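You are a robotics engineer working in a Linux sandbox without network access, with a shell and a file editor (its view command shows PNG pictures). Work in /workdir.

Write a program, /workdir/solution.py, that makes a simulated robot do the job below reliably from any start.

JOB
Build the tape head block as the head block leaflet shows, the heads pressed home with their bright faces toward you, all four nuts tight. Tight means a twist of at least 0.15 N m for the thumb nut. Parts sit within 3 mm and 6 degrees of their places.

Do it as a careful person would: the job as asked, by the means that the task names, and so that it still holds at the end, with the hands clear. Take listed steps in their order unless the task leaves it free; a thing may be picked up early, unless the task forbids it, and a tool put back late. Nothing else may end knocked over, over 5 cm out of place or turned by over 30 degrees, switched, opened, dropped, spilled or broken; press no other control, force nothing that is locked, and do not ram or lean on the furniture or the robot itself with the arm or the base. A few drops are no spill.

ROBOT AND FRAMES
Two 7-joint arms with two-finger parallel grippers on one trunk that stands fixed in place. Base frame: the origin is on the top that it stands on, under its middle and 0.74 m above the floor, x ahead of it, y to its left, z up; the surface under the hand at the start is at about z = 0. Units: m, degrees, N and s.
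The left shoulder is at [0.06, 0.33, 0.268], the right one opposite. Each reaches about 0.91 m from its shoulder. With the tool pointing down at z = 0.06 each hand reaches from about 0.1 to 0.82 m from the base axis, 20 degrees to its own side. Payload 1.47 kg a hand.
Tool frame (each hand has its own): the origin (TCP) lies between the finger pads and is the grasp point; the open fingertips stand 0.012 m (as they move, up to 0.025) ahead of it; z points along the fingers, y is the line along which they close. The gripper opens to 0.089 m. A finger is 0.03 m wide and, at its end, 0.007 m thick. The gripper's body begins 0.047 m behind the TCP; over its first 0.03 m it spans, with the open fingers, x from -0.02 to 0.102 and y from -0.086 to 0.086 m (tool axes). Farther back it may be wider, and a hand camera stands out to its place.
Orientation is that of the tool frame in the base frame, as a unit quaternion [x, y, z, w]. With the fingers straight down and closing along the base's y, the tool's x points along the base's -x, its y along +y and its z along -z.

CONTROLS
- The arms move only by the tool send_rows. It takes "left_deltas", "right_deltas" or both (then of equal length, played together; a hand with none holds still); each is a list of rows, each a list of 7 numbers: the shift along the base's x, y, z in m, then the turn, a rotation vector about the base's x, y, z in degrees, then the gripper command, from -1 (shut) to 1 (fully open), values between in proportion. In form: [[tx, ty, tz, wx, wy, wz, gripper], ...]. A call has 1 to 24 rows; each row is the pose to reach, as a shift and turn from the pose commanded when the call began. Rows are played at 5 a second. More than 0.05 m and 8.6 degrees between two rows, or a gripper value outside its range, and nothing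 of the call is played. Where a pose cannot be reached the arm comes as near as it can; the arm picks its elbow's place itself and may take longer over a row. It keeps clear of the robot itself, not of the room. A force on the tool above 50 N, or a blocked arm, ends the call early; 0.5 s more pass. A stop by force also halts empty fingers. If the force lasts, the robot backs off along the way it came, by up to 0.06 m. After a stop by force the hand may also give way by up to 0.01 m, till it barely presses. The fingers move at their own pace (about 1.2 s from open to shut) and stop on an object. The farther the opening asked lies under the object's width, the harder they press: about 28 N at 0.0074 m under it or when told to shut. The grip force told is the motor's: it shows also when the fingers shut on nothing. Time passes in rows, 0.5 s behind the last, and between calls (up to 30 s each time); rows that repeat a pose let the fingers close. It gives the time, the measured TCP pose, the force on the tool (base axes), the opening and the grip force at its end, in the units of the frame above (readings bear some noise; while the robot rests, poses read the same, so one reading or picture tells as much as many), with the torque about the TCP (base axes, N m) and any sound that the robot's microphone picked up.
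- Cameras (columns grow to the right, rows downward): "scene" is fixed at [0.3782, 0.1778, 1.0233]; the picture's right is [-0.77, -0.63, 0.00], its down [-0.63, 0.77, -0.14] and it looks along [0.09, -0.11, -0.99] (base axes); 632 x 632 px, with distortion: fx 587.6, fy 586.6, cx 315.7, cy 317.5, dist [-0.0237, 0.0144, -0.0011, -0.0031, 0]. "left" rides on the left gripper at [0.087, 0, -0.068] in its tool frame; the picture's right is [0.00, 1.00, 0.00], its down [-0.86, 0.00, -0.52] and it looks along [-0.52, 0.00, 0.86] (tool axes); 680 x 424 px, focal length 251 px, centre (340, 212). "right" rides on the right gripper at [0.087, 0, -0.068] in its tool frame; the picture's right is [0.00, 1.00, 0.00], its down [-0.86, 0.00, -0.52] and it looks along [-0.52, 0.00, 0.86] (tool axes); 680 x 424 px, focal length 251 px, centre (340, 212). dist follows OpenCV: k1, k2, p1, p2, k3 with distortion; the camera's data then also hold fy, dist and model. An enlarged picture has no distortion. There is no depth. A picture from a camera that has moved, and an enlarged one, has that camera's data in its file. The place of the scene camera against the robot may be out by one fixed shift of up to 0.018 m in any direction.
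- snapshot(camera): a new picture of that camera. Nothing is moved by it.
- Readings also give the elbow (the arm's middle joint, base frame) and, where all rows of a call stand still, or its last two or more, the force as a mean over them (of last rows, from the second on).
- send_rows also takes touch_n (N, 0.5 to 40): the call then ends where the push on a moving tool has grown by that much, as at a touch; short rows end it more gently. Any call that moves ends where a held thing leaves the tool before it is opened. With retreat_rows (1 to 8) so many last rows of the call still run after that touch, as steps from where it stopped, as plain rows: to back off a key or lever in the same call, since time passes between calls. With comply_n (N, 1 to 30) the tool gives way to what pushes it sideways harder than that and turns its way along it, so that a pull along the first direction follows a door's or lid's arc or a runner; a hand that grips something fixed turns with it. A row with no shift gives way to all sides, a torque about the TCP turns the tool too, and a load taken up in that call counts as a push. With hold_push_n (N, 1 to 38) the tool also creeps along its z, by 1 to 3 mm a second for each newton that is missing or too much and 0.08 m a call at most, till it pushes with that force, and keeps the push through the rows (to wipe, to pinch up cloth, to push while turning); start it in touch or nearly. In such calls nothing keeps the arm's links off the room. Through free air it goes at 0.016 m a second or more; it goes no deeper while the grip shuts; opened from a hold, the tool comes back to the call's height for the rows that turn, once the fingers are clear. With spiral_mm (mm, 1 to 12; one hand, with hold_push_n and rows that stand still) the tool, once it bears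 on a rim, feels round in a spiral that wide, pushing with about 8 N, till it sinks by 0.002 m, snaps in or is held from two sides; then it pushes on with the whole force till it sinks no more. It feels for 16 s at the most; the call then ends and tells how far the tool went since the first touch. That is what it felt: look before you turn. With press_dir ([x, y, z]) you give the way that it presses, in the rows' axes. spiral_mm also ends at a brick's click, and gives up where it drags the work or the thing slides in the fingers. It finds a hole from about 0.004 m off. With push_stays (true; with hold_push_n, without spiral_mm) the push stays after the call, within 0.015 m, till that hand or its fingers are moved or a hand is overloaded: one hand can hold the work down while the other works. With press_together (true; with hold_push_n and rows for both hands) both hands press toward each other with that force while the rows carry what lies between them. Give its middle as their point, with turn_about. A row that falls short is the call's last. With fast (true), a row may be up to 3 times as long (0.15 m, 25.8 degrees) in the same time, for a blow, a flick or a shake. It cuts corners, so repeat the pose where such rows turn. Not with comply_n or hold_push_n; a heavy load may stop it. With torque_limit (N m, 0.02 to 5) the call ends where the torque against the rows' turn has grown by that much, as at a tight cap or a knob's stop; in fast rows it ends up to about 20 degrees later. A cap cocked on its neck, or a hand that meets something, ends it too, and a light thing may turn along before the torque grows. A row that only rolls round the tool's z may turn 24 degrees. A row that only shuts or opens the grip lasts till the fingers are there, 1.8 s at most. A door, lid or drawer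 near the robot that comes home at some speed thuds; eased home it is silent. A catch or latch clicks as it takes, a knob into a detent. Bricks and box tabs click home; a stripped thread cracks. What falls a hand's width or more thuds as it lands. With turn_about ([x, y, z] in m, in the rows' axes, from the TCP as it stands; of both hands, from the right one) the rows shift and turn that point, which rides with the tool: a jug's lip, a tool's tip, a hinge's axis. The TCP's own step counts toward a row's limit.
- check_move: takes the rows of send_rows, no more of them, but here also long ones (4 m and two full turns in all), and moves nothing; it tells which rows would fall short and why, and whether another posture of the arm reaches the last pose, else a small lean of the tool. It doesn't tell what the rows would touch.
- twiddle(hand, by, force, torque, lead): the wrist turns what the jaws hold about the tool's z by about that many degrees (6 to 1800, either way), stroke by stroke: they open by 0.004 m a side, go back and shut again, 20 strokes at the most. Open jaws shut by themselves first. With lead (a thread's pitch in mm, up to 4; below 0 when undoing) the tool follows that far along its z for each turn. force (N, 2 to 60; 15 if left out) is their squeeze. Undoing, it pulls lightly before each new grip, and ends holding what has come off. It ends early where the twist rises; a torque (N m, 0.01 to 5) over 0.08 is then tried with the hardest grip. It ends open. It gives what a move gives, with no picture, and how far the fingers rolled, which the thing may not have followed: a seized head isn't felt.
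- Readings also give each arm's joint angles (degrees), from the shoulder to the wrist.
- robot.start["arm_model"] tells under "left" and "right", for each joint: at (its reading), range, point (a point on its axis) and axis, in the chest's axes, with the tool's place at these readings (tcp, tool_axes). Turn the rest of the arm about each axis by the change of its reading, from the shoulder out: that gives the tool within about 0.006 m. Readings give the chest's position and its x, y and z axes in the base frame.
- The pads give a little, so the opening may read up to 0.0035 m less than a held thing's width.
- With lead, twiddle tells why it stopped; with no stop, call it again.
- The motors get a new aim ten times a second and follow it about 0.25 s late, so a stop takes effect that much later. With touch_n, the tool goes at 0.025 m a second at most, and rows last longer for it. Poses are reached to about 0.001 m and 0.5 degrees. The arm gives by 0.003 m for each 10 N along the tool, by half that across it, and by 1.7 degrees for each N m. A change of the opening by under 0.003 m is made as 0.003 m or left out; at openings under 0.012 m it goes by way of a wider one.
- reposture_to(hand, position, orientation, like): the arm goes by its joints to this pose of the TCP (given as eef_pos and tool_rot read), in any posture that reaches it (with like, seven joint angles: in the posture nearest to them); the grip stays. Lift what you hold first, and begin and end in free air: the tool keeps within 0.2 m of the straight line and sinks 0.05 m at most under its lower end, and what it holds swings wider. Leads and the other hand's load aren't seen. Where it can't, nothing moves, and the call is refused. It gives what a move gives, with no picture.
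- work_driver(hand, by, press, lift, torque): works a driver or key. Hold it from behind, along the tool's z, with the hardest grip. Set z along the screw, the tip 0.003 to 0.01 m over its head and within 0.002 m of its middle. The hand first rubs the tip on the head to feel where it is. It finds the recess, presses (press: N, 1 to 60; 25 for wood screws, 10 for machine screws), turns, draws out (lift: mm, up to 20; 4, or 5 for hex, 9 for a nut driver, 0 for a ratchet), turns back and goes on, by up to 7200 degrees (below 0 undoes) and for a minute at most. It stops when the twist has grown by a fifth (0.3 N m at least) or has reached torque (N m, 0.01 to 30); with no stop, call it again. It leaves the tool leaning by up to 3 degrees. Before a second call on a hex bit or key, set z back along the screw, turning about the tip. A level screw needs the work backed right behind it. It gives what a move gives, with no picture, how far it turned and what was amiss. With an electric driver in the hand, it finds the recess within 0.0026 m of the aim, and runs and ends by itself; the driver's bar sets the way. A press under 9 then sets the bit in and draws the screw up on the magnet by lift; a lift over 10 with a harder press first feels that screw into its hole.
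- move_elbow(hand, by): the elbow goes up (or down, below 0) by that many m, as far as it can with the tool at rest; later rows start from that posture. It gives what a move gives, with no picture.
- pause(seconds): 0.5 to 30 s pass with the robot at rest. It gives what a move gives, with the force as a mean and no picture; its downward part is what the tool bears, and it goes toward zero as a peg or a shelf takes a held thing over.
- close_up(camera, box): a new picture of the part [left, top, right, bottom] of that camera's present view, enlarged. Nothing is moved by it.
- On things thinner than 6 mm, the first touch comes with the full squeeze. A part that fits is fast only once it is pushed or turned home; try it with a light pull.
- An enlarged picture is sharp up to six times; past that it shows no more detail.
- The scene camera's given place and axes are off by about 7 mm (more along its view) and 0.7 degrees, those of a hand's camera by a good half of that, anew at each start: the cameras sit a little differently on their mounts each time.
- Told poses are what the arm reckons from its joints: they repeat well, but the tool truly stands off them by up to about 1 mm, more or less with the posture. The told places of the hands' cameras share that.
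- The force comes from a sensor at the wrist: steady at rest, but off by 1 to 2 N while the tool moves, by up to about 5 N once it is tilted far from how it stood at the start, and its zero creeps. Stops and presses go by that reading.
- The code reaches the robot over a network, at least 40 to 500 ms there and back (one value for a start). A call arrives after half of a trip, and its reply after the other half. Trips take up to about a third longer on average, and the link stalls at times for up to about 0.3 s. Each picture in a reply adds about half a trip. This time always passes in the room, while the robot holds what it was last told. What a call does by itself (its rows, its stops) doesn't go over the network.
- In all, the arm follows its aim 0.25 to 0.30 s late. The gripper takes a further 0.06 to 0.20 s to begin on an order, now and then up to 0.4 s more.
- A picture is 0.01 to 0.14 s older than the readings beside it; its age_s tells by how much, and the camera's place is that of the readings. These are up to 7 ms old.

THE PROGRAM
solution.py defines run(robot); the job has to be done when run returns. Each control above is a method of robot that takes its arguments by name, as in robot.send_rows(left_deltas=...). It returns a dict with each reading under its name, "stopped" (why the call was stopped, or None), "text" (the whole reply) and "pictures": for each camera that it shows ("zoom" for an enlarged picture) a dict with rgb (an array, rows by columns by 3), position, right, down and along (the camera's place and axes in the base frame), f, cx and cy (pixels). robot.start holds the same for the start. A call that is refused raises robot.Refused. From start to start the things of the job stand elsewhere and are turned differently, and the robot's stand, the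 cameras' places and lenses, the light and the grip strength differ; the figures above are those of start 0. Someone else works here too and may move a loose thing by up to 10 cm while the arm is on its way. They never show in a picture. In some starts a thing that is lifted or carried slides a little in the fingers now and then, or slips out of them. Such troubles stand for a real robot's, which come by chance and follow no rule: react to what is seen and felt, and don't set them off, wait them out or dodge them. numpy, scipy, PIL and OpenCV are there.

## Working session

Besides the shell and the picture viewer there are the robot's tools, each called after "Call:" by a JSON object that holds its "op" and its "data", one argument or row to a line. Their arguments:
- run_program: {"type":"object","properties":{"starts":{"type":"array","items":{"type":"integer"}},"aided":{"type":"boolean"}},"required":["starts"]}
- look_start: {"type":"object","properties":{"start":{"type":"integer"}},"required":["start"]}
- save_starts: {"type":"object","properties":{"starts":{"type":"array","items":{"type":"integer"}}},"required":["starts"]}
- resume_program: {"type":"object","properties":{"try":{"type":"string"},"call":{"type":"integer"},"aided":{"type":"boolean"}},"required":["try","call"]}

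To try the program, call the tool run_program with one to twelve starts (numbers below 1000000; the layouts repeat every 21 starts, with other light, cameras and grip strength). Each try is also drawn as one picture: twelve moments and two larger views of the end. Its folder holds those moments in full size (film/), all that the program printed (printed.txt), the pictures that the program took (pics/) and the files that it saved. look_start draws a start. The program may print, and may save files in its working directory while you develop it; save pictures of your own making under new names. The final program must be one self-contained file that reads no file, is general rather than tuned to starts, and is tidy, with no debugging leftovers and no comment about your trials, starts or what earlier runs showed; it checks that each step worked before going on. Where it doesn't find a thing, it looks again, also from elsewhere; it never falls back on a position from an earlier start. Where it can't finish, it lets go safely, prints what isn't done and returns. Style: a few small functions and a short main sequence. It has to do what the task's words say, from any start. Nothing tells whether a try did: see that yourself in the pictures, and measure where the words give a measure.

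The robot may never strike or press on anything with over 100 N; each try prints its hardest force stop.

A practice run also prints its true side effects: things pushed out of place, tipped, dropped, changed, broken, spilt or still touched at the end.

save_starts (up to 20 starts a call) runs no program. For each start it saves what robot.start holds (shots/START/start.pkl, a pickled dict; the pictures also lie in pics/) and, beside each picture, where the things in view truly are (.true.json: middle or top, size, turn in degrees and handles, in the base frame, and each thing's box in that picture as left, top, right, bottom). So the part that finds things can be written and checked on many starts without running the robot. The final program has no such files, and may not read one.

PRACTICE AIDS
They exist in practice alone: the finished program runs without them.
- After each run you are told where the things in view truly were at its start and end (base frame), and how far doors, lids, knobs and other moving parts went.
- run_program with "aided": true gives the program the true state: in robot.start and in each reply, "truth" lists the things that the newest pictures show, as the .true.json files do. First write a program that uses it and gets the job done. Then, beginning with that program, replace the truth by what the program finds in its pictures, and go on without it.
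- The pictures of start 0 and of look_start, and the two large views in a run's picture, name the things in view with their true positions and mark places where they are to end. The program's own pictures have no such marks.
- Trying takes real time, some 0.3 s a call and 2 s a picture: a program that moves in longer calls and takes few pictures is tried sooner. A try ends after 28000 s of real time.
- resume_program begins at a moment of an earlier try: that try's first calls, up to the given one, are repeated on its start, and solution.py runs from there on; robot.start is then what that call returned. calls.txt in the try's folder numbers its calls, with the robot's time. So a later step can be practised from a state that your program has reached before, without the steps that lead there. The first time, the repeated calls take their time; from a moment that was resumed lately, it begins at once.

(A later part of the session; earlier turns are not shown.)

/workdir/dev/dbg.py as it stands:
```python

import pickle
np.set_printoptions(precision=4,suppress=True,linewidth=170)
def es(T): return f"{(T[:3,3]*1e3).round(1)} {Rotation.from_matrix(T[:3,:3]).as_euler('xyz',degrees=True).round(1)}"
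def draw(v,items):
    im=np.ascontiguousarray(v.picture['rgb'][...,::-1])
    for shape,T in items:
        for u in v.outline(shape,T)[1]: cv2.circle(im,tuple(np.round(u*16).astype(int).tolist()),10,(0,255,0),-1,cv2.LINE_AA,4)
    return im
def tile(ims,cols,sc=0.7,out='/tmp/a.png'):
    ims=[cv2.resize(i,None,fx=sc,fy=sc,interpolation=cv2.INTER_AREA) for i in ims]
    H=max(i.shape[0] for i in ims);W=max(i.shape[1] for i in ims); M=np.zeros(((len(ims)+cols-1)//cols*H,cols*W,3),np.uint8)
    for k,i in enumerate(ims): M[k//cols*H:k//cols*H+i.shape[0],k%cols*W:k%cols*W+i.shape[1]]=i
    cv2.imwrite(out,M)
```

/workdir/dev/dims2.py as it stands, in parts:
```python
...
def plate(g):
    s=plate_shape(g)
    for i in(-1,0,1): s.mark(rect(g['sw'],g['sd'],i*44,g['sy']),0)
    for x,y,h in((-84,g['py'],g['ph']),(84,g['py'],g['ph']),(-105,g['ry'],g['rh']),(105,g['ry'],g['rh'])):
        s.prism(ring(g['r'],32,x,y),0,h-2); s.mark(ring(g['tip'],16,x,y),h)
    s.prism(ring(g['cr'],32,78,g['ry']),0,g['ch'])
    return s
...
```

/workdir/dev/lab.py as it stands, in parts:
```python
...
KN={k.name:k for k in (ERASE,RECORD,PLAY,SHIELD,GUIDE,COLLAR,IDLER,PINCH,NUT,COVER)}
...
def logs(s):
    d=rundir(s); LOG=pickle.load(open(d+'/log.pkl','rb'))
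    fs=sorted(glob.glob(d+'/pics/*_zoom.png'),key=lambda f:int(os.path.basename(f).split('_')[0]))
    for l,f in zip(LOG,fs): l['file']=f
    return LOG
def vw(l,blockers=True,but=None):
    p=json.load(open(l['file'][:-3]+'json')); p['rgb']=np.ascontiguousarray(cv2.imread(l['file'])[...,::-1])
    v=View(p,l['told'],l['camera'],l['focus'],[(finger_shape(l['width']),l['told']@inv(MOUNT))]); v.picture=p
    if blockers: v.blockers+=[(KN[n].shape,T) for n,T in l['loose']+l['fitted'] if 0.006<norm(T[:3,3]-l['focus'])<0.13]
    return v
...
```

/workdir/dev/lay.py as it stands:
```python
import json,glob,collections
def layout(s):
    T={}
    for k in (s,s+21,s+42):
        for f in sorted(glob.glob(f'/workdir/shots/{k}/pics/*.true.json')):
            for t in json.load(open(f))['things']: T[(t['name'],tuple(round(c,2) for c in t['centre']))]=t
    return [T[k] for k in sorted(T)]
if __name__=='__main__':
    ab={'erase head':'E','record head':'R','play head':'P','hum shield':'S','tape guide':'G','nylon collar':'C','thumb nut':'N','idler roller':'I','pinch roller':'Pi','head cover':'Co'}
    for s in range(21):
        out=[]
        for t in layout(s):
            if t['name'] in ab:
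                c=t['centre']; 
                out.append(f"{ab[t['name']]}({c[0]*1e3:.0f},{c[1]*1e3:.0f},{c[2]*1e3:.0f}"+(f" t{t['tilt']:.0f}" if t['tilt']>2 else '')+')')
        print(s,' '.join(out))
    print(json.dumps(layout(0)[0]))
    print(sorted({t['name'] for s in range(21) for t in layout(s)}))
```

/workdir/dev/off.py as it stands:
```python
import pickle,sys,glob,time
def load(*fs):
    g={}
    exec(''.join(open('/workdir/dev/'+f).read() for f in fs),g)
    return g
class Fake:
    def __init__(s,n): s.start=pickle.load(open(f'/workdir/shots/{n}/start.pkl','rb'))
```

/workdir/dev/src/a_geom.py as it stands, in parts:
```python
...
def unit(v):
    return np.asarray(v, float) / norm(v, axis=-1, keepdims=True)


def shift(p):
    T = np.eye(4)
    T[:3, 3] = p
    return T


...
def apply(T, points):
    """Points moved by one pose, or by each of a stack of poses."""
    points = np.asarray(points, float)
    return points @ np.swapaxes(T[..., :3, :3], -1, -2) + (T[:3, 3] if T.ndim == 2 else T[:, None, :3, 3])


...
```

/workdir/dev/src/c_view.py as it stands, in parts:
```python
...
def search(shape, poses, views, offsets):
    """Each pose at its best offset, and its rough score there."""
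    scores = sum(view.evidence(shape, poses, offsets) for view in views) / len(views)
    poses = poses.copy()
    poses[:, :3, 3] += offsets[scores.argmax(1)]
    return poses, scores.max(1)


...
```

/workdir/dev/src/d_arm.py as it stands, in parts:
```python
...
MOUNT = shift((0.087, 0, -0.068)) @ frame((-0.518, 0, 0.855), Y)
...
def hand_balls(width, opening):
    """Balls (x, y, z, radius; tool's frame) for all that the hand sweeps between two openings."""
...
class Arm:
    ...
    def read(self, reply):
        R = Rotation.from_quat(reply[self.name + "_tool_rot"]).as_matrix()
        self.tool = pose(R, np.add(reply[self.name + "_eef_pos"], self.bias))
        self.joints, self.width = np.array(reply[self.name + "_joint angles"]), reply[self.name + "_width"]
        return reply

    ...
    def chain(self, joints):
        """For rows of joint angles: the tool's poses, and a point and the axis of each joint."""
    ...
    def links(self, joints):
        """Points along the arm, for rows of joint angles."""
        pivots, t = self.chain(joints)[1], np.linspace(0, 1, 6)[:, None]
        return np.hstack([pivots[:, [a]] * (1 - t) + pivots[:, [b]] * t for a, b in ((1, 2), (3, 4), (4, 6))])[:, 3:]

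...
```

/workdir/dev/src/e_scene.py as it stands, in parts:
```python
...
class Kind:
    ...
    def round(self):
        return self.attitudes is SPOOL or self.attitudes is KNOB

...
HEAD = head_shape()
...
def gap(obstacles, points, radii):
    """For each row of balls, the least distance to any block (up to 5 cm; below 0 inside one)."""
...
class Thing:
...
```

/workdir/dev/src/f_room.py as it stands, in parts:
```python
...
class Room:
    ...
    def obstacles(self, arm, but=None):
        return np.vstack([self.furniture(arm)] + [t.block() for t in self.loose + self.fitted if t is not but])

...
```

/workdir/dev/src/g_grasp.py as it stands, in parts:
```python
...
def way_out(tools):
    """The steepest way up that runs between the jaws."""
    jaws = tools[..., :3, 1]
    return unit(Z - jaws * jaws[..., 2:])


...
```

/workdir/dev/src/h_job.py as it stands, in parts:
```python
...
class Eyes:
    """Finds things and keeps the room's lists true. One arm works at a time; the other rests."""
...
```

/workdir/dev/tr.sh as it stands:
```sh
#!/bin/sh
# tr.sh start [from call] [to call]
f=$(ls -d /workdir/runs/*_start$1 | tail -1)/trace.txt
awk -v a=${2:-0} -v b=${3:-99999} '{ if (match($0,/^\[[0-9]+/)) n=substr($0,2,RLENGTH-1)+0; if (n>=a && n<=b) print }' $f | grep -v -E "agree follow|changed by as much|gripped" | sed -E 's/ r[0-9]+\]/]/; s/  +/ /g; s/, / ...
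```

```bash
cd /workdir; dev/tr.sh 178 150 | grep -v -E "follow|short|in hand|lined|pushed"; echo; dev/tr.sh 181 150 | grep -v -E "follow|short|in hand|lined|pushed"; for s in 168 171 172 175 176 180; do echo == $s; dev/tr.sh $s | grep -E "Trying|shield|stock" | head -9; done
```

```text
[153 496s] see nylon collar [755.2,57.4,25.1] t90 y-3 err [16.2,115.4,9.1] true t0 y56.0 -5 0.34
[163 527s] see nylon collar [739.2,-57.2,15.0] t0 y73 err [0.2,0.8,-1.0] true t0 y56.0 49 0.90
[169 543s] see nylon collar [761.8,-188.0,10.4] t90 y-180 err [22.8,-130.0,-5.6] true t0 y56.0 8 0.50
[177 569s] see nylon collar [217.2,-44.0,15.1] t0 y119 err [0.2,1.0,-0.9] true t0 y-52.0 47 0.86
[177 569s] stock missing [] 15
[177 569s] PICK erase head right cost 10.9 w30/30 tilt 1 camz 0.02 s 0 d 2.5 put 0
[199 628s] see erase head [495.8,167.6,9.3] t90 y-76 err [0.7,1.5,-0.7] true t90 y-75.0 62 0.74
[199 628s] PICK erase head left cost 4.3 w22/22 tilt 30 camz -0.50 s 4 d 0.0 put 60
[222 688s] see erase head [565.6,165.5,18.5] t0 y-28 err [0.6,1.5,-0.5] true t0 y-30.0 66 0.78
[222 688s] PICK erase head left cost -3.7 w22/22 tilt 0 camz 0.00 s -0 d 5.0 put None
[235 721s] > {'hold_push_n': 25,'spiral_mm': 3} went: [-0.0007,-0.0005,-0.0104] | heard: snap |  sank
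[245 747s] see erase head [509.6,-29.3,40.6] t0 y180 err [0.6,1.7,-0.4] true t0 y-180.0 67 0.81
[245 747s] DONE erase head
[245 747s] PICK record head right cost 12.2 w30/30 tilt 30 camz 0.49 s -4 d 2.5 put 30
[249 765s] > {} the right forearm leant on something,up to 52 N | hardest press of base,trunk or arm so far: 51 N | stops so far: 1 |  the arm was blo
Trying again: the right hand did not get where it was sent.
[254 779s] agree scan [825.6,-65.1,19.2] 0.39
[260 796s] see tape guide [790.6,-188.9,5.8] t90 y88 err [272.6,-13.9,-20.2] true t0 y-24.0 6 0.44
[267 818s] see record head [824.3,-65.6,19.7] t90 y17 err [0.1,1.2,-0.3] true t90 y17.0 68 0.81
[267 818s] stock missing [] 14
[267 818s] PICK record head right cost 12.6 w30/30 tilt 36 camz 0.59 s -8 d 2.5 put 30
[271 840s] > {} the right forearm leant on something,up to 49 N | hardest press of base,trunk or arm so far: 51 N | stops so far: 2 |  the arm was blo
Trying again: the right hand did not get where it was sent.
[276 855s] agree scan [824.3,-65.6,19.7] 0.62
[276 855s] stock missing [] 14
[276 855s] PICK record head right cost 12.6 w30/30 tilt 36 camz 0.59 s -8 d 5.0 put 30
[280 877s] > {} the right forearm leant on something,up to 41 N | hardest press of base,trunk or arm so far: 51 N | stops so far: 3 |  the arm was blo
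Trying again: the right hand did not get where it was sent.
[285 892s] agree scan [824.3,-65.6,19.7] 0.63
[285 892s] stock missing [] 14
[285 892s] PICK record head right cost 13.1 w30/30 tilt 36 camz 0.59 s -8 d 2.5 put 30
[289 916s] > {} the right forearm leant on something,up to 47 N | hardest press of base,trunk or arm so far: 51 N | stops so far: 4 |  the arm was blo
Trying again: the right hand did not get where it was sent.
[294 931s] agree scan [824.3,-65.6,19.7] 0.64
[294 931s] stock missing [] 14
[294 931s] PICK record head right cost 13.9 w30/30 tilt 21 camz 0.36 s -0 d 2.5 put 15
[298 956s] > {} the right forearm leant on something,up to 51 N | hardest press of base,trunk or arm so far: 51 N | stops so far: 5 |  the arm was blo
Trying again: the right hand did not get where it was sent.
[303 971s] agree scan [824.3,-65.6,19.7] 0.64
[303 971s] stock missing [] 14
[303 971s] PICK record head right cost 13.6 w30/30 tilt 21 camz 0.36 s 4 d -0.0 put 15
[307 993s] > {} the right forearm leant on something,up to 50 N | hardest press of base,trunk or arm so far: 51 N | stops so far: 6 |  the arm was blo
Trying again: the right hand did not get where it was sent.
[312 1008s] agree scan [824.3,-65.6,19.7] 0.64
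[312 1008s] stock missing [] 14
[312 1008s] PICK record head right cost 14.0 w30/30 tilt 36 camz 0.59 s -8 d 5.0 put 30
[316 1031s] > {} the right forearm leant on something,up to 45 N | hardest press of base,trunk or arm so far: 51 N | stops so far: 7 |  the arm was bl
Trying again: the right hand did not get where it was sent.
[321 1046s] agree scan [824.3,-65.6,19.7] 0.64
[321 1046s] stock missing [] 14
[321 1046s] PICK record head right cost 14.5 w30/30 tilt 36 camz 0.59 s -12 d 5.0 put 30
[325 1068s] > {} the right forearm leant on something,up to 43 N | hardest press of base,trunk or arm so far: 51 N | stops so far: 8 |  the arm was bl
Trying again: the right hand did not get where it was sent.
Traceback (most recent call last):
 File "solution.py",line 1394,in run
 try: (globals().get('choose',lambda r:None)(robot) or _run)(SPY)
 ~~~~~~~~~~~~~~~~~~~~~~~~~~~~~~~~~~~~~~~~~~~~~~~~~~~~~~^^^^^
 File "solution.py",line 1290,in run
 hands.carry_out(step)
 ~~~~~~~~~~~~~~~^^^^^^
 File "solution.py",line 1348,in g
 r=f(s,*a,**k)
 File "solution.py",line 1272,in carry_out
 self.take_stock()
 ~~~~~~~~~~~~~~~^^
 File "solution.py",line 1348,in g
 r=f(s,*a,**k)
 File "solution.py",line 1113,in take_stock
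 self.use(self.left)
 ~~~~~~~~^^^^^^^^^^^
 File "solution.py",line 1020,in use
 self.room.travel(self.arm,self.arm.rest)
 ~~~~~~~~~~~~~~~~^^^^^^^^^^^^^^^^^^^^^^^^^
 File "solution.py",line 813,in travel
 if arm.play(path) or distance(arm.tool,goal) > 0.008:
 ~~~~~~~~^^^^^^
 File "solution.py",line 537,in play
 reply = self.read(self.robot.send_rows(**{self.name + "_deltas": np.array(rows).tolist()},**options))
 ~~~~~~~~~~~~~~~~~~~~^^^^^^^^^^^^^^^^^^^^^^^^^^^^^^^^^^^^^^^^^^^^^^^^^^^^^^^^^^^^^^^
 File "solution.py",line 1327,in f
 if time.time()-T0>OPT.get('limit',4800) or s.troubles>OPT.get('troubles',7): raise RuntimeError('cut off')
 ^^^^^^^^^^^^^^^^^^^^^^^^^^^^^
RuntimeError: cut off

[152 517s] see erase head [682.6,-55.7,19.3] t90 y-144 err [-1.1,-0.9,-1.7] true t90 y-144.0 49 0.68
[159 539s] see nylon collar [639.9,18.9,14.7] t0 y118 err [-1.1,-1.1,-1.3] true t0 y-126.0 47 0.86
[165 557s] see thumb nut [772.7,-189.2,20.9] t90 y179 err [-5.3,-76.2,3.9] true t0 y118.0 4 0.44
[173 583s] see nylon collar [217.0,-56.8,14.7] t0 y117 err [-1.0,-0.8,-1.3] true t0 y76.0 46 0.85
[173 583s] stock missing [] 15
[173 583s] PICK erase head left cost 4.1 w22/22 tilt 30 camz -0.50 s 4 d 2.5 put 60
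[194 645s] see erase head [564.3,224.3,18.3] t0 y-29 err [-0.7,-0.7,-0.7] true t0 y-30.0 69 0.80
[194 645s] PICK erase head left cost -3.7 w22/22 tilt 0 camz -0.00 s -0 d 5.0 put None
[207 680s] > {'hold_push_n': 25,'spiral_mm': 3} went: [-0.0002,0.0,-0.0064] | heard: snap |  sank
[217 707s] see erase head [508.3,-31.5,40.3] t0 y-180 err [-0.7,-0.5,-0.7] true t0 y180.0 70 0.83
[217 707s] DONE erase head
[217 707s] PICK record head right cost 9.3 w22/22 tilt 60 camz 0.87 s -4 d -3.0 put -30
[221 726s] > {} the right forearm leant on something,up to 47 N | hardest press of base,trunk or arm so far: 43 N | stops so far: 1 |  the arm was blo
Trying again: the right hand did not get where it was sent.
[226 740s] agree scan [826.8,48.1,19.3] 0.58
[226 740s] stock missing [] 14
[226 740s] PICK record head right cost 9.6 w22/22 tilt 60 camz 0.87 s -4 d -3.0 put -30
[230 760s] > {} the right forearm leant on something,up to 45 N | hardest press of base,trunk or arm so far: 43 N | stops so far: 2 |  the arm was blo
Trying again: the right hand did not get where it was sent.
[235 774s] agree scan [826.8,48.1,19.3] 0.62
[235 774s] stock missing [] 14
[235 774s] PICK record head right cost 9.5 w22/22 tilt 60 camz 0.87 s -4 d -3.0 put -30
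[239 794s] > {} the right forearm leant on something,up to 43 N | hardest press of base,trunk or arm so far: 43 N | stops so far: 3 |  the arm was blo
Trying again: the right hand did not get where it was sent.
[244 809s] agree scan [826.8,48.1,19.3] 0.57
[244 809s] stock missing [] 14
[244 809s] PICK record head right cost 10.9 w22/22 tilt 45 camz 0.71 s -4 d -3.0 put -45
[248 829s] > {} the right forearm leant on something,up to 48 N | hardest press of base,trunk or arm so far: 45 N | stops so far: 4 |  the arm was blo
Trying again: the right hand did not get where it was sent.
[253 845s] agree scan [826.8,48.1,19.3] 0.61
[253 845s] stock missing [] 14
[253 845s] PICK record head right cost 10.6 w22/22 tilt 45 camz 0.71 s -4 d -3.0 put -45
[257 864s] > {} the right forearm leant on something,up to 46 N | hardest press of base,trunk or arm so far: 45 N | stops so far: 5 |  the arm was blo
Trying again: the right hand did not get where it was sent.
[262 878s] agree scan [826.8,48.1,19.3] 0.6
[262 878s] stock missing [] 14
[262 878s] PICK record head right cost 9.8 w22/22 tilt 60 camz 0.87 s -4 d 0.0 put -30
[266 896s] > {} the right forearm leant on something,up to 44 N | hardest press of base,trunk or arm so far: 45 N | stops so far: 6 |  the arm was blo
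Trying again: the right hand did not get where it was sent.
[271 910s] agree scan [826.8,48.1,19.3] 0.55
[271 910s] stock missing [] 14
[271 910s] PICK record head right cost 10.5 w22/22 tilt 45 camz 0.71 s -4 d -3.0 put -45
[275 929s] > {} the right forearm leant on something,up to 48 N | hardest press of base,trunk or arm so far: 46 N | stops so far: 7 |  the arm was blo
Trying again: the right hand did not get where it was sent.
[280 944s] agree scan [826.8,48.1,19.3] 0.58
[280 944s] stock missing [] 14
[280 944s] PICK record head right cost 11.7 w22/22 tilt 45 camz 0.71 s -0 d -3.0 put -45
[284 965s] > {} the right forearm leant on something,up to 49 N | hardest press of base,trunk or arm so far: 47 N | stops so far: 8 |  the arm was blo
Trying again: the right hand did not get where it was sent.
Traceback (most recent call last):
 File "solution.py",line 1394,in run
 try: (globals().get('choose',lambda r:None)(robot) or _run)(SPY)
 ~~~~~~~~~~~~~~~~~~~~~~~~~~~~~~~~~~~~~~~~~~~~~~~~~~~~~~^^^^^
 File "solution.py",line 1290,in run
 hands.carry_out(step)
 ~~~~~~~~~~~~~~~^^^^^^
 File "solution.py",line 1348,in g
 r=f(s,*a,**k)
 File "solution.py",line 1272,in carry_out
 self.take_stock()
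 ~~~~~~~~~~~~~~~^^
 File "solution.py",line 1348,in g
 r=f(s,*a,**k)
 File "solution.py",line 1113,in take_stock
 self.use(self.left)
 ~~~~~~~~^^^^^^^^^^^
 File "solution.py",line 1020,in use
 self.room.travel(self.arm,self.arm.rest)
 ~~~~~~~~~~~~~~~~^^^^^^^^^^^^^^^^^^^^^^^^^
 File "solution.py",line 813,in travel
 if arm.play(path) or distance(arm.tool,goal) > 0.008:
 ~~~~~~~~^^^^^^
 File "solution.py",line 537,in play
 reply = self.read(self.robot.send_rows(**{self.name + "_deltas": np.array(rows).tolist()},**options))
 ~~~~~~~~~~~~~~~~~~~~^^^^^^^^^^^^^^^^^^^^^^^^^^^^^^^^^^^^^^^^^^^^^^^^^^^^^^^^^^^^^^^
 File "solution.py",line 1327,in f
 if time.time()-T0>OPT.get('limit',4800) or s.troubles>OPT.get('troubles',7): raise RuntimeError('cut off')
 ^^^^^^^^^^^^^^^^^^^^^^^^^^^^^
RuntimeError: cut off
== 168
[69 240s] see hum shield [189.3,-64.3,23.4] t0 y155 err [1.3,-1.3,-0.6] true t0 y155.0 88 0.77
[172 580s] stock missing [] 15
[366 1109s] PICK hum shield left cost -3.4 w28/28 tilt 0 camz -0.00 s -0 d 6.0 put None
[368 1117s] follow hum shield [189.0,-64.4,23.4] t0 y155 err [1.0,-1.4,-0.6] true t0 y155.0
[387 1175s] see hum shield [420.6,-33.0,43.6] t0 y180 err [0.6,-1.0,-0.4] true t0 y180.0 81 0.85
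Trying again: the hum shield is not home.
[516 1618s] stock missing ['hum shield'] 11
Trying again: no hum shield can be found.
[527 1663s] see hum shield [372.5,40.0,42.9] t90 y-179 err [-47.5,72.0,-1.1] true t0 y180.0 -5 0.37
== 171
[130 441s] see hum shield [114.4,-65.4,22.9] t0 y-146 err [-0.6,0.6,-1.1] true t0 y-145.0 76 0.78
[171 577s] stock missing [] 15
Trying again: the left hand did not get where it was sent.
[254 792s] stock missing [] 14
[339 1019s] PICK hum shield left cost -1.8 w28/28 tilt 0 camz 0.00 s -0 d 6.0 put None
[342 1031s] follow hum shield [113.8,-65.0,22.9] t0 y-145 err [-1.2,1.0,-1.1] true t0 y-145.0
[361 1086s] see hum shield [418.8,-29.5,43.1] t0 y1 err [-1.2,0.5,-0.9] true t0 y-179.0 82 0.81
Trying again: the hum shield is not home.
[476 1482s] stock missing ['hum shield'] 11
== 172
[76 229s] see hum shield [418.4,109.6,12.6] t90 y174 err [-0.6,0.6,-0.4] true t90 y-7.0 90 0.81
[169 507s] stock missing [] 15
[328 888s] PICK hum shield left cost 3.9 w28/28 tilt 0 camz -0.00 s 0 d 8.0 put 60
[331 900s] follow hum shield [418.3,109.8,12.6] t90 y173 err [-0.7,0.8,-0.4] true t90 y-7.0
[348 937s] see hum shield [576.7,175.4,8.9] t0 y-62 err [12.7,-14.6,-5.1] true t0 y145.0 -24 0.25
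Trying again: the hum shield is not where it was set down.
[359 960s] see hum shield [562.7,191.6,12.9] t0 y145 err [-1.3,1.6,-1.1] true t0 y145.0 96 0.85
[359 960s] stock missing [] 12
[359 960s] PICK hum shield left cost -2.9 w28/28 tilt 0 camz 0.00 s -0 d 6.0 put None
== 175
[78 242s] see hum shield [138.8,57.0,23.4] t0 y125 err [0.8,-1.0,-0.6] true t0 y126.0 91 0.83
[170 519s] stock missing [] 15
[318 875s] PICK hum shield right cost -1.4 w28/28 tilt 0 camz 0.00 s -0 d 6.0 put None
[322 891s] follow hum shield [139.1,57.3,23.4] t0 y125 err [1.1,-0.7,-0.6] true t0 y125.0
[341 935s] see hum shield [422.1,-40.4,43.4] t0 y-0 err [1.1,-0.4,-0.6] true t0 y179.0 85 0.93
Trying again: the hum shield is not home.
[344 948s] stock missing [] 12
[344 948s] PICK hum shield left cost -2.6 w28/28 tilt 0 camz 0.00 s -0 d 6.0 put None
[346 962s] follow hum shield [421.7,-39.9,43.4] t0 y-1 err [0.7,0.1,-0.6] true t0 y179.0
== 176
[76 247s] see hum shield [178.6,-113.5,23.2] t0 y45 err [-0.4,1.5,-0.8] true t0 y46.0 91 0.82
[165 530s] stock missing [] 15
[335 961s] PICK hum shield left cost -3.5 w28/28 tilt 0 camz 0.00 s -0 d 6.0 put None
[337 968s] follow hum shield [178.4,-113.6,23.2] t0 y45 err [-0.6,1.4,-0.8] true t0 y46.0
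[357 1017s] see hum shield [419.0,-31.8,43.2] t0 y180 err [-0.0,1.2,-0.8] true t0 y180.0 87 0.90
Trying again: the hum shield is not home.
[493 1464s] stock missing ['hum shield'] 11
Trying again: no hum shield can be found.
[642 1954s] stock missing ['hum shield'] 11
== 180
[75 224s] see hum shield [189.5,42.1,22.0] t0 y121 err [0.5,-0.9,-2.0] true t0 y121.0 97 0.82
[164 478s] stock missing [] 15
[356 909s] PICK hum shield left cost -2.5 w28/28 tilt 0 camz 0.00 s -0 d 6.0 put None
[359 921s] follow hum shield [189.8,41.9,22.0] t0 y120 err [0.8,-1.1,-2.0] true t0 y121.0
[378 967s] see hum shield [473.3,-31.3,42.0] t0 y-1 err [1.3,-1.3,-2.0] true t0 y180.0 89 0.84
Trying again: the hum shield is not home.
[544 1460s] stock missing ['hum shield'] 11
Trying again: no hum shield can be found.
[724 2003s] stock missing ['hum shield'] 11
```

```bash
cd /workdir; dev/tr.sh 175 322 333 200; dev/tr.sh 171 225 254 220 | grep -v see; cd dev; cat > k23.py <<'EOF'
from lab import *
h=Eyes(Fake(3))
def swivel(arm,J):
    T,p,_=arm.chain(J); S,E,W=p[:,1],p[:,3],p[:,5]
    u=unit(W-S); up=unit(Z-u*u[:,2:]); out=np.cross(up,u)*arm.side; e=E-S
    return np.degrees(np.arctan2((e*out).sum(1),(e*up).sum(1))),W,E
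for arm in (h.left,h.right):
    J=np.array([l['joints'] for s in (168,171,172,173,175,176,178,180,181) for l in logs(s) if l['arm']==arm.name])
    a,W,E=swivel(arm,J); d=norm(W-arm.pivots[1],axis=1)
    print(arm.name,len(J),arm.limits.tolist())
    for lo in np.arange(0.15,0.75,0.1):
        m=(d>lo)&(d<=lo+0.1)
        if m.any(): print(round(lo,2),m.sum(),np.percentile(a[m],[0,5,25,50,75,95,100]).round())
for s in (173,175,176,178,180):
    for l in logs(s):
        if l['arm']=='right' and l['n']>30 and l['by']=='follow':
            a,W,E=swivel(h.right,l['joints'][None]); print(s,l['n'],l['joints'].round(),a.round(),W.round(3),E.round(3))
print(h.right.pivots)
EOF
OMP_NUM_THREADS=1 python k23.py
```

```text
[322 891s] follow hum shield [139.1,57.3,23.4] t0 y125 err [1.1,-0.7,-0.6] true t0 y125.0
[326 897s] in hand [-1.7,-0.4,1.4] [-0.5,-0.4,0.3] true ([-0.5,-0.8,-1.1],0)
[329 902s] in hand [-1.9,-0.4,1.2] [-0.7,-0.4,0.4] true ([1.0,-1.5,-0.7],1)
[330 902s] lined [0.1,0.6,-42.1]
[332 919s] pushed [-0.7,-10.2,0.1]
[234 743s] PICK record head left cost -3.7 w22/22 tilt 0 camz -0.00 s -0 d 5.0 put None
[237 755s] follow record head [563.7,164.7,18.4] t0 y-45 err [-1.3,-0.3,-0.6] true t0 y-44.0
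[241 761s] in hand [-0.5,0.0,0.2] [0.0,0.9,0.0] true ([1.0,0.7,-0.9],0)
[243 766s] > {}  the held thing left the tool
Trying again: the left hand did not get where it was sent.
[254 792s] stock missing [] 14
[254 792s] PICK record head left cost -3.7 w22/22 tilt 0 camz -0.00 s -0 d 5.0 put None
left 2378 [[-175.0, 175.0], [-116.0, 118.0], [-175.0, 175.0], [-3.0, 181.0], [-175.0, 175.0], [-95.0, 178.0], [-175.0, 175.0]]
0.15 34 [-84. -68. -33.  -7.   2.  38.  62.]
0.25 146 [-96. -65. -15.  -2.   2.  55. 100.]
0.35 416 [-84. -63. -29.  -0.  12.  54. 101.]
0.45 656 [-84. -59. -34.   1.  23.  55. 107.]
0.55 1126 [-118.  -64.  -40.   -3.   32.   62.   93.]
right 73 [[-175.0, 175.0], [-116.0, 118.0], [-175.0, 175.0], [-3.0, 181.0], [-175.0, 175.0], [-95.0, 178.0], [-175.0, 175.0]]
0.25 11 [-1. -1. -1.  0.  2.  3.  3.]
0.35 11 [-3. -2. -1. -0.  1.  1.  1.]
0.45 15 [-29. -18.  -5.  -0.   2.   3.   3.]
0.55 36 [-37. -30. -19. -10.  -1.  10.  16.]
173 223 [ 30.  44. -22.  87.  57.  46.  91.] [-15.] [[ 0.592 -0.189  0.3  ]] [[ 0.275 -0.228  0.446]]
175 322 [ 61.   0.  17. 143.  -0.  37.  44.] [0.] [[ 0.123 -0.016  0.333]] [[ 0.07  -0.278  0.561]]
178 182 [ 28.  63. -29.  48.  28.  74. -51.] [-26.] [[ 0.663 -0.15   0.334]] [[ 0.321 -0.22   0.361]]
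180 234 [ 34.  65. -40.  52.  34.  60.  16.] [-36.] [[ 0.657 -0.142  0.31 ]] [[ 0.313 -0.199  0.353]]
[[ 0.0599 -0.3299  0.2678]
 [ 0.0599 -0.3299  0.2678]
 [-0.0045 -0.5289  0.4731]
 [ 0.0378 -0.5143  0.5005]
 [ 0.3229 -0.3137  0.5429]
 [ 0.3229 -0.3137  0.5429]
 [ 0.38   -0.2635  0.4459]]
```

```bash
cd /workdir; python - <<'EOF'
import re,glob,numpy as np
rows=[]
for f in sorted(glob.glob('runs/017_*/trace.txt')):
    L=open(f).read().split('\n')
    for i,l in enumerate(L):
        if 'pushed' in l:
            g=lambda s:np.array(eval(re.search(r'\[[-0-9., ]+\]',s.split(']',1)[1]).group(0)))
            back=L[max(0,i-8):i]
            li=[x for x in back if 'lined' in x][-1]; ih=[x for x in back if 'in hand' in x]
            pk=[x for x in L[:i] if 'PICK' in x][-1].split()[4:7]
            if 'head' in pk: rows.append(np.r_[g(li)[:2],g(l),g(ih[0]),g(ih[-1])]); print(f[14:17],pk[0],rows[-1].round(1).tolist())
R=np.array(rows); print(R.mean(0).round(2),R.std(0).round(2),'no refit',(R[:,:2]+R[:,2:4]).mean(0),(R[:,:2]+R[:,2:4]).std(0))
EOF
```

```text
168 erase [0.9, -0.3, -0.6, -0.5, 1.1, -2.6, -0.1, 2.7, -1.7, 0.1, 1.7]
168 record [-0.0, -0.1, 0.1, -0.7, 0.5, -0.7, 0.1, 0.2, 0.0, 0.1, -0.6]
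168 play [-0.8, -0.5, 0.4, -0.9, 0.6, -2.5, 0.1, 1.3, -2.5, 0.1, 1.1]
171 erase [0.4, -0.3, -0.6, -0.7, -0.3, -2.5, -0.1, 2.3, -1.8, -0.0, 1.4]
171 record [-0.0, -0.9, 0.7, -0.5, 1.1, -1.8, -0.0, 1.6, -2.0, 0.1, 1.7]
171 play [0.1, -0.6, 0.5, -1.1, 0.8, -0.7, 0.1, 0.5, -0.7, 0.0, 0.7]
172 erase [-0.5, -0.1, 0.2, -0.9, -1.3, 0.7, 0.1, -0.1, 2.5, 0.3, -3.9]
172 record [0.2, -0.2, -0.5, -0.5, -1.6, -0.2, 0.0, 0.2, -0.1, 0.1, -0.1]
172 play [0.4, 0.3, 0.2, -0.5, -1.5, -0.9, 0.0, 1.2, -1.6, 0.1, 1.9]
173 erase [-0.7, 0.3, 0.7, -0.1, -2.3, -3.0, -0.4, 3.1, -2.3, -0.5, 2.3]
173 record [0.7, -0.3, 0.0, -2.0, -2.3, -0.6, -0.2, 0.3, -1.5, -0.3, 0.9]
173 play [0.6, 1.2, -0.0, -0.4, -1.3, -1.9, -0.5, 2.4, -2.0, -0.4, 2.2]
175 erase [-0.6, -0.4, 0.2, 0.7, -1.4, -2.3, -0.3, 1.9, -1.9, -0.3, 1.3]
175 record [0.8, 0.4, -1.0, -1.1, 0.0, -1.1, -0.1, 1.0, -0.4, -0.4, 0.2]
175 play [0.3, -0.1, 0.2, -0.3, -0.1, -2.2, -0.1, 2.0, -2.8, -0.3, 2.4]
176 erase [-1.1, -0.3, 0.7, -0.4, 0.2, -0.5, 0.6, 0.7, -1.0, 0.5, 1.2]
176 record [-0.9, -0.3, 0.8, -1.5, 0.5, -1.5, 0.5, 1.0, -1.5, 0.9, 0.9]
176 play [-0.6, -1.1, 0.2, -0.6, -0.0, -0.7, 0.5, 0.7, -0.4, 1.0, 0.5]
178 erase [0.6, 0.9, 0.3, -0.4, -3.1, -2.3, -0.3, 2.5, -1.9, -0.3, 2.0]
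180 erase [-0.1, -0.2, 0.5, -0.0, -0.1, -1.0, -0.6, 1.2, -2.3, -0.5, 1.9]
180 record [0.0, -1.4, 1.2, 0.7, 0.1, -1.5, -0.6, 1.5, -1.9, -0.6, 1.8]
180 play [0.4, -1.5, 0.7, -0.0, 0.3, -1.7, -0.5, 1.7, -2.1, -0.6, 1.9]
181 erase [0.0, 1.2, 0.1, -0.6, -1.0, -1.6, -0.1, 1.5, -1.6, -0.1, 1.2]
[ 0.   -0.19  0.22 -0.53 -0.48 -1.44 -0.08  1.37 -1.37 -0.04  1.07] [0.57 0.68 0.51 0.59 1.14 0.9  0.32 0.86 1.11 0.42 1.3 ] no refit [ 0.22173913 -0.72173913] [0.50299669 0.81718314]
```

```bash
cd /workdir; python - <<'EOF'
import re,glob,numpy as np
n=0
for f in sorted(glob.glob('runs/017_*/trace.txt')):
    L=open(f).read().split('\n')
    for i,l in enumerate(L):
        if 'in hand' in l:
            m=re.search(r'true \((\[.*\]), (\d+)',l); n+=1
            if m:
                t=np.array(eval(m.group(1))); 
                if np.abs(t).max()>2.6: print(f[14:17],l[:130])
        if 'left the tool' in l: print(f[14:17],l[:100])
print(n)
EOF
for s in 174 179 188; do dev/tr.sh $s | grep -E "Trying" | sort | uniq -c; done
```

```text
171 [243 766s r1408]    > send_rows {} stopped in row 5 (left hand): the held thing left the tool
174 [379 970s r1701]    > send_rows {} stopped in row 20 (left hand): the held thing left the tool
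174 [634 1517s r2633]   in hand [4.7, -0.2, 1.1] [0.1, -15.2, -0.1] true ([5.1, -0.7, 8.8], 83)
174 [889 2074s r3572]    > send_rows {} stopped in row 7 (left hand): the held thing left the tool
188 [290 844s r1476]    > send_rows {} stopped in row 3 (left hand): the held thing left the tool
199
      1  print('Trying again',e); h.make_safe(); h.take_stock()
      5 Trying again the erase head is not where it was set down
      2 Trying again the left hand did not get where it was sent
      1 Trying again the erase head is not where it was set down
      2 Trying again the fingers met something on their way to the erase head
      1 Trying again the erase head is not where it was set down
      9 Trying again the fingers met something on their way to the erase head
      1 Trying again the left hand did not get where it was sent
```

```bash
cd /workdir; for s in 179 188; do dev/tr.sh $s | grep -B3 "fingers met" | grep -v "^--" | head -12; done; dev/tr.sh 188 | grep -A1 -B6 "fingers met" | head -12
```

```text
[370 941s] PICK erase head left cost 6.6 w22/22 tilt 60 camz 0.87 s -8 d 2.5 put -30
[373 955s] follow erase head [551.4,141.7,10.0] t90 y-30 err [0.4,1.2,0.0] true t90 y-30.0
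[375 958s] short 8.3
Trying again the fingers met something on their way to the erase head
[386 983s] PICK erase head left cost 6.5 w22/22 tilt 60 camz 0.87 s -8 d 2.5 put -30
[389 996s] follow erase head [551.9,141.5,10.0] t90 y-30 err [0.9,1.0,0.0] true t90 y-30.0
[391 1000s] short 9.0
Trying again the fingers met something on their way to the erase head
[670 1740s] PICK erase head left cost 5.3 w22/22 tilt 60 camz 0.87 s -8 d 5.0 put -30
[673 1752s] follow erase head [552.2,139.9,9.4] t90 y-30 err [-1.8,-0.6,-1.6] true t90 y-30.0
[675 1756s] short 9.9
Trying again the fingers met something on their way to the erase head
[686 1783s] PICK erase head left cost 5.2 w22/22 tilt 60 camz 0.86 s -8 d 5.0 put -30
[689 1796s] follow erase head [553.9,140.0,9.4] t90 y-30 err [-0.1,-0.6,-1.6] true t90 y-30.0
[691 1801s] short 9.0
Trying again the fingers met something on their way to the erase head
[702 1829s] PICK erase head left cost 5.3 w22/22 tilt 60 camz 0.87 s -8 d 5.0 put -30
[705 1843s] follow erase head [553.8,140.3,9.4] t90 y-30 err [-0.2,-0.2,-1.6] true t90 y-30.0
[707 1847s] short 9.0
Trying again the fingers met something on their way to the erase head
Trying again the erase head is not where it was set down
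[670 1740s] see erase head [554.7,140.0,9.4] t90 y-29 err [0.6,-0.5,-1.6] true t90 y-30.0 50 0.68
[670 1740s] stock missing [] 15
[670 1740s] PICK erase head left cost 5.3 w22/22 tilt 60 camz 0.87 s -8 d 5.0 put -30
[673 1752s] follow erase head [552.2,139.9,9.4] t90 y-30 err [-1.8,-0.6,-1.6] true t90 y-30.0
[675 1756s] short 9.9
Trying again the fingers met something on their way to the erase head
[686 1783s] see erase head [554.2,139.3,9.4] t90 y-29 err [0.1,-1.2,-1.6] true t90 y-30.0 36 0.60
[686 1783s] stock missing [] 15
[686 1783s] PICK erase head left cost 5.2 w22/22 tilt 60 camz 0.86 s -8 d 5.0 put -30
[689 1796s] follow erase head [553.9,140.0,9.4] t90 y-30 err [-0.1,-0.6,-1.6] true t90 y-30.0
[691 1801s] short 9.0
```

```bash
cd /workdir/dev; cat > k24.py <<'EOF'
from lab import *
h=Eyes(Fake(3)); r=h.room; ims=[]
for s,n in ((188,689),(179,373)):
    L=logs(s); l=[l for l in L if l['n']==n][0]
    r.plate=l['plate']; r.leaflet=r.plate@shift((0,0.23,-0.03)); r.loose=[Thing(KN[a],T) for a,T in l['loose'] if a!='erase head']
    tool=l['told']@inv(MOUNT); T=shift(-(0.045-0.009)*way_out(tool))@tool; print(es(T),l['joints'].round(),es(r.plate))
    B=hand_balls(0.022,0.031); O=r.obstacles(h.left); P=apply(T,B[:,:3])
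    res=sorted((gap([o],P[None,[i]],B[[i],3])[0]*1e3,i,j) for i in range(len(B)) for j,o in enumerate(O))
    seen=set()
    for g,i,j in res:
        if (j,B[i,3]) not in seen and g<30: seen.add((j,B[i,3])); print(round(g,1),(B[i]*1e3).round(),(P[i]*1e3).round(),(O[j][:6]*1e3).round())
    print(h.left.links(l['joints'][None])[0][-7:].round(3))
EOF
OMP_NUM_THREADS=1 python k24.py; ls ../runs/017_start188/film; sed -n '689,692p' ../runs/017_start188/calls.txt
```

```text
[548.5 127.   34.9] [-176.7  -59.9   58.4] [ 66.  42. -27. 104. -44.  65. 132.] [465.4  -5.8  28.7] [  0.    0.  179.5]
10.2 [-15.  22.  25.   0.] [574. 129.   9.] [ 465.   -6. 2000. 2000.    0.   -1.]
12.1 [ -6.  46. -40.  15.] [571.  72.  48.] [465.  -6. 135.  60.   0.  29.]
12.2 [ -6.  46. -65.  15.] [561.  53.  61.] [571.  24.   0.   0.   3.  68.]
13.0 [   0.   25. -105.   32.] [528.  35.  87.] [571.  24.   0.   0.   3.  68.]
14.0 [  0.  25. -72.  28.] [541.  60.  70.] [465.  -6. 135.  60.   0.  29.]
15.1 [  0.  25. -72.  28.] [541.  60.  70.] [571.  24.   0.   0.   3.  68.]
24.7 [ -6.  46. -40.  15.] [571.  72.  48.] [465. -61. 388. 139.   0.   9.]
26.1 [   0.   25. -105.   32.] [528.  35.  87.] [465.  -6. 135.  60.   0.  29.]
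29.2 [-15.  30.  -5.   0.] [568. 102.  24.] [465. -61. 388. 139.   0.   9.]
[[ 0.413 -0.013  0.241]
 [ 0.413 -0.013  0.241]
 [ 0.428 -0.008  0.222]
 [ 0.443 -0.003  0.203]
 [ 0.458  0.002  0.184]
 [ 0.473  0.007  0.166]
 [ 0.488  0.012  0.147]]
[542.8 129.1  36.6] [171.2 -60.   68.7] [ 48.  35.  -4. 108. -60.  72. 147.] [466.1  -5.1  29.3] [  0.    0.  179.9]
10.4 [-15. -22.  25.   0.] [532. 151.  10.] [ 466.   -5. 2000. 2000.    0.   -1.]
17.3 [ -6.  46. -40.  15.] [563.  75.  55.] [466.  -5. 135.  60.   0.  29.]
17.6 [  0.  25. -72.  28.] [532.  64.  74.] [466.  -5. 135.  60.   0.  29.]
18.1 [ -6.  46. -65.  15.] [552.  56.  67.] [571.  26.   0.   0.   3.  68.]
19.9 [ -6. -46. -65.  15.] [473. 100.  60.] [431.  97.  18.  14.   0.  35.]
23.9 [  0.  25. -72.  28.] [532.  64.  74.] [571.  26.   0.   0.   3.  68.]
25.2 [   0.   25. -105.   32.] [517.  39.  90.] [571.  26.   0.   0.   3.  68.]
25.8 [   0.  -25. -105.   32.] [473.  63.  86.] [466.  -5. 135.  60.   0.  29.]
27.5 [  0. -25. -72.  28.] [488.  88.  70.] [431.  97.  18.  14.   0.  35.]
29.1 [ -6.  24. -40.  15.] [544.  85.  53.] [466. -60. 388. 139.   0.   9.]
[[ 0.403 -0.004  0.248]
 [ 0.403 -0.004  0.248]
 [ 0.417  0.001  0.228]
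 [ 0.431  0.005  0.208]
 [ 0.444  0.01   0.188]
 [ 0.458  0.014  0.168]
 [ 0.472  0.019  0.148]]
00_0s.png
01_59s.png
02_110s.png
03_185s.png
04_308s.png
05_485s.png
06_750s.png
07_982s.png
08_1219s.png
09_1426s.png
10_1756s.png
11_2146s.png
689 1796.7 s close_up
690 1798.0 s send_rows
691 1800.6 s send_rows
692 1802.3 s send_rows
```

```bash
cd /workdir/dev; cat > k25.py <<'EOF'
from lab import *
a=cv2.imread('../runs/017_start188/film/10_1756s.png'); print(a.shape)
ims=[a]
for s,n in ((188,689),(179,373)):
    L=logs(s); l=[l for l in L if l['n']==n][0]; v=vw(l); ims.append(draw(v,[(HEAD,T) for a,T in l['loose'] if a=='erase head']))
tile(ims,3,0.8)
EOF
OMP_NUM_THREADS=1 python k25.py; grep -B1 "short 9" ../runs/017_start188/trace.txt | head -4 | cut -c1-200
```

```text
(400, 640, 3)
[675 1756s r2911]    > send_rows {'touch_n': 5} stopped in row 8 (left hand): the force on the tool changed by as much as was asked
[675 1756s r2911]   short 9.9
--
[691 1801s r2987]    > send_rows {'touch_n': 5} stopped in row 9 (left hand): the force on the tool changed by as much as was asked
```

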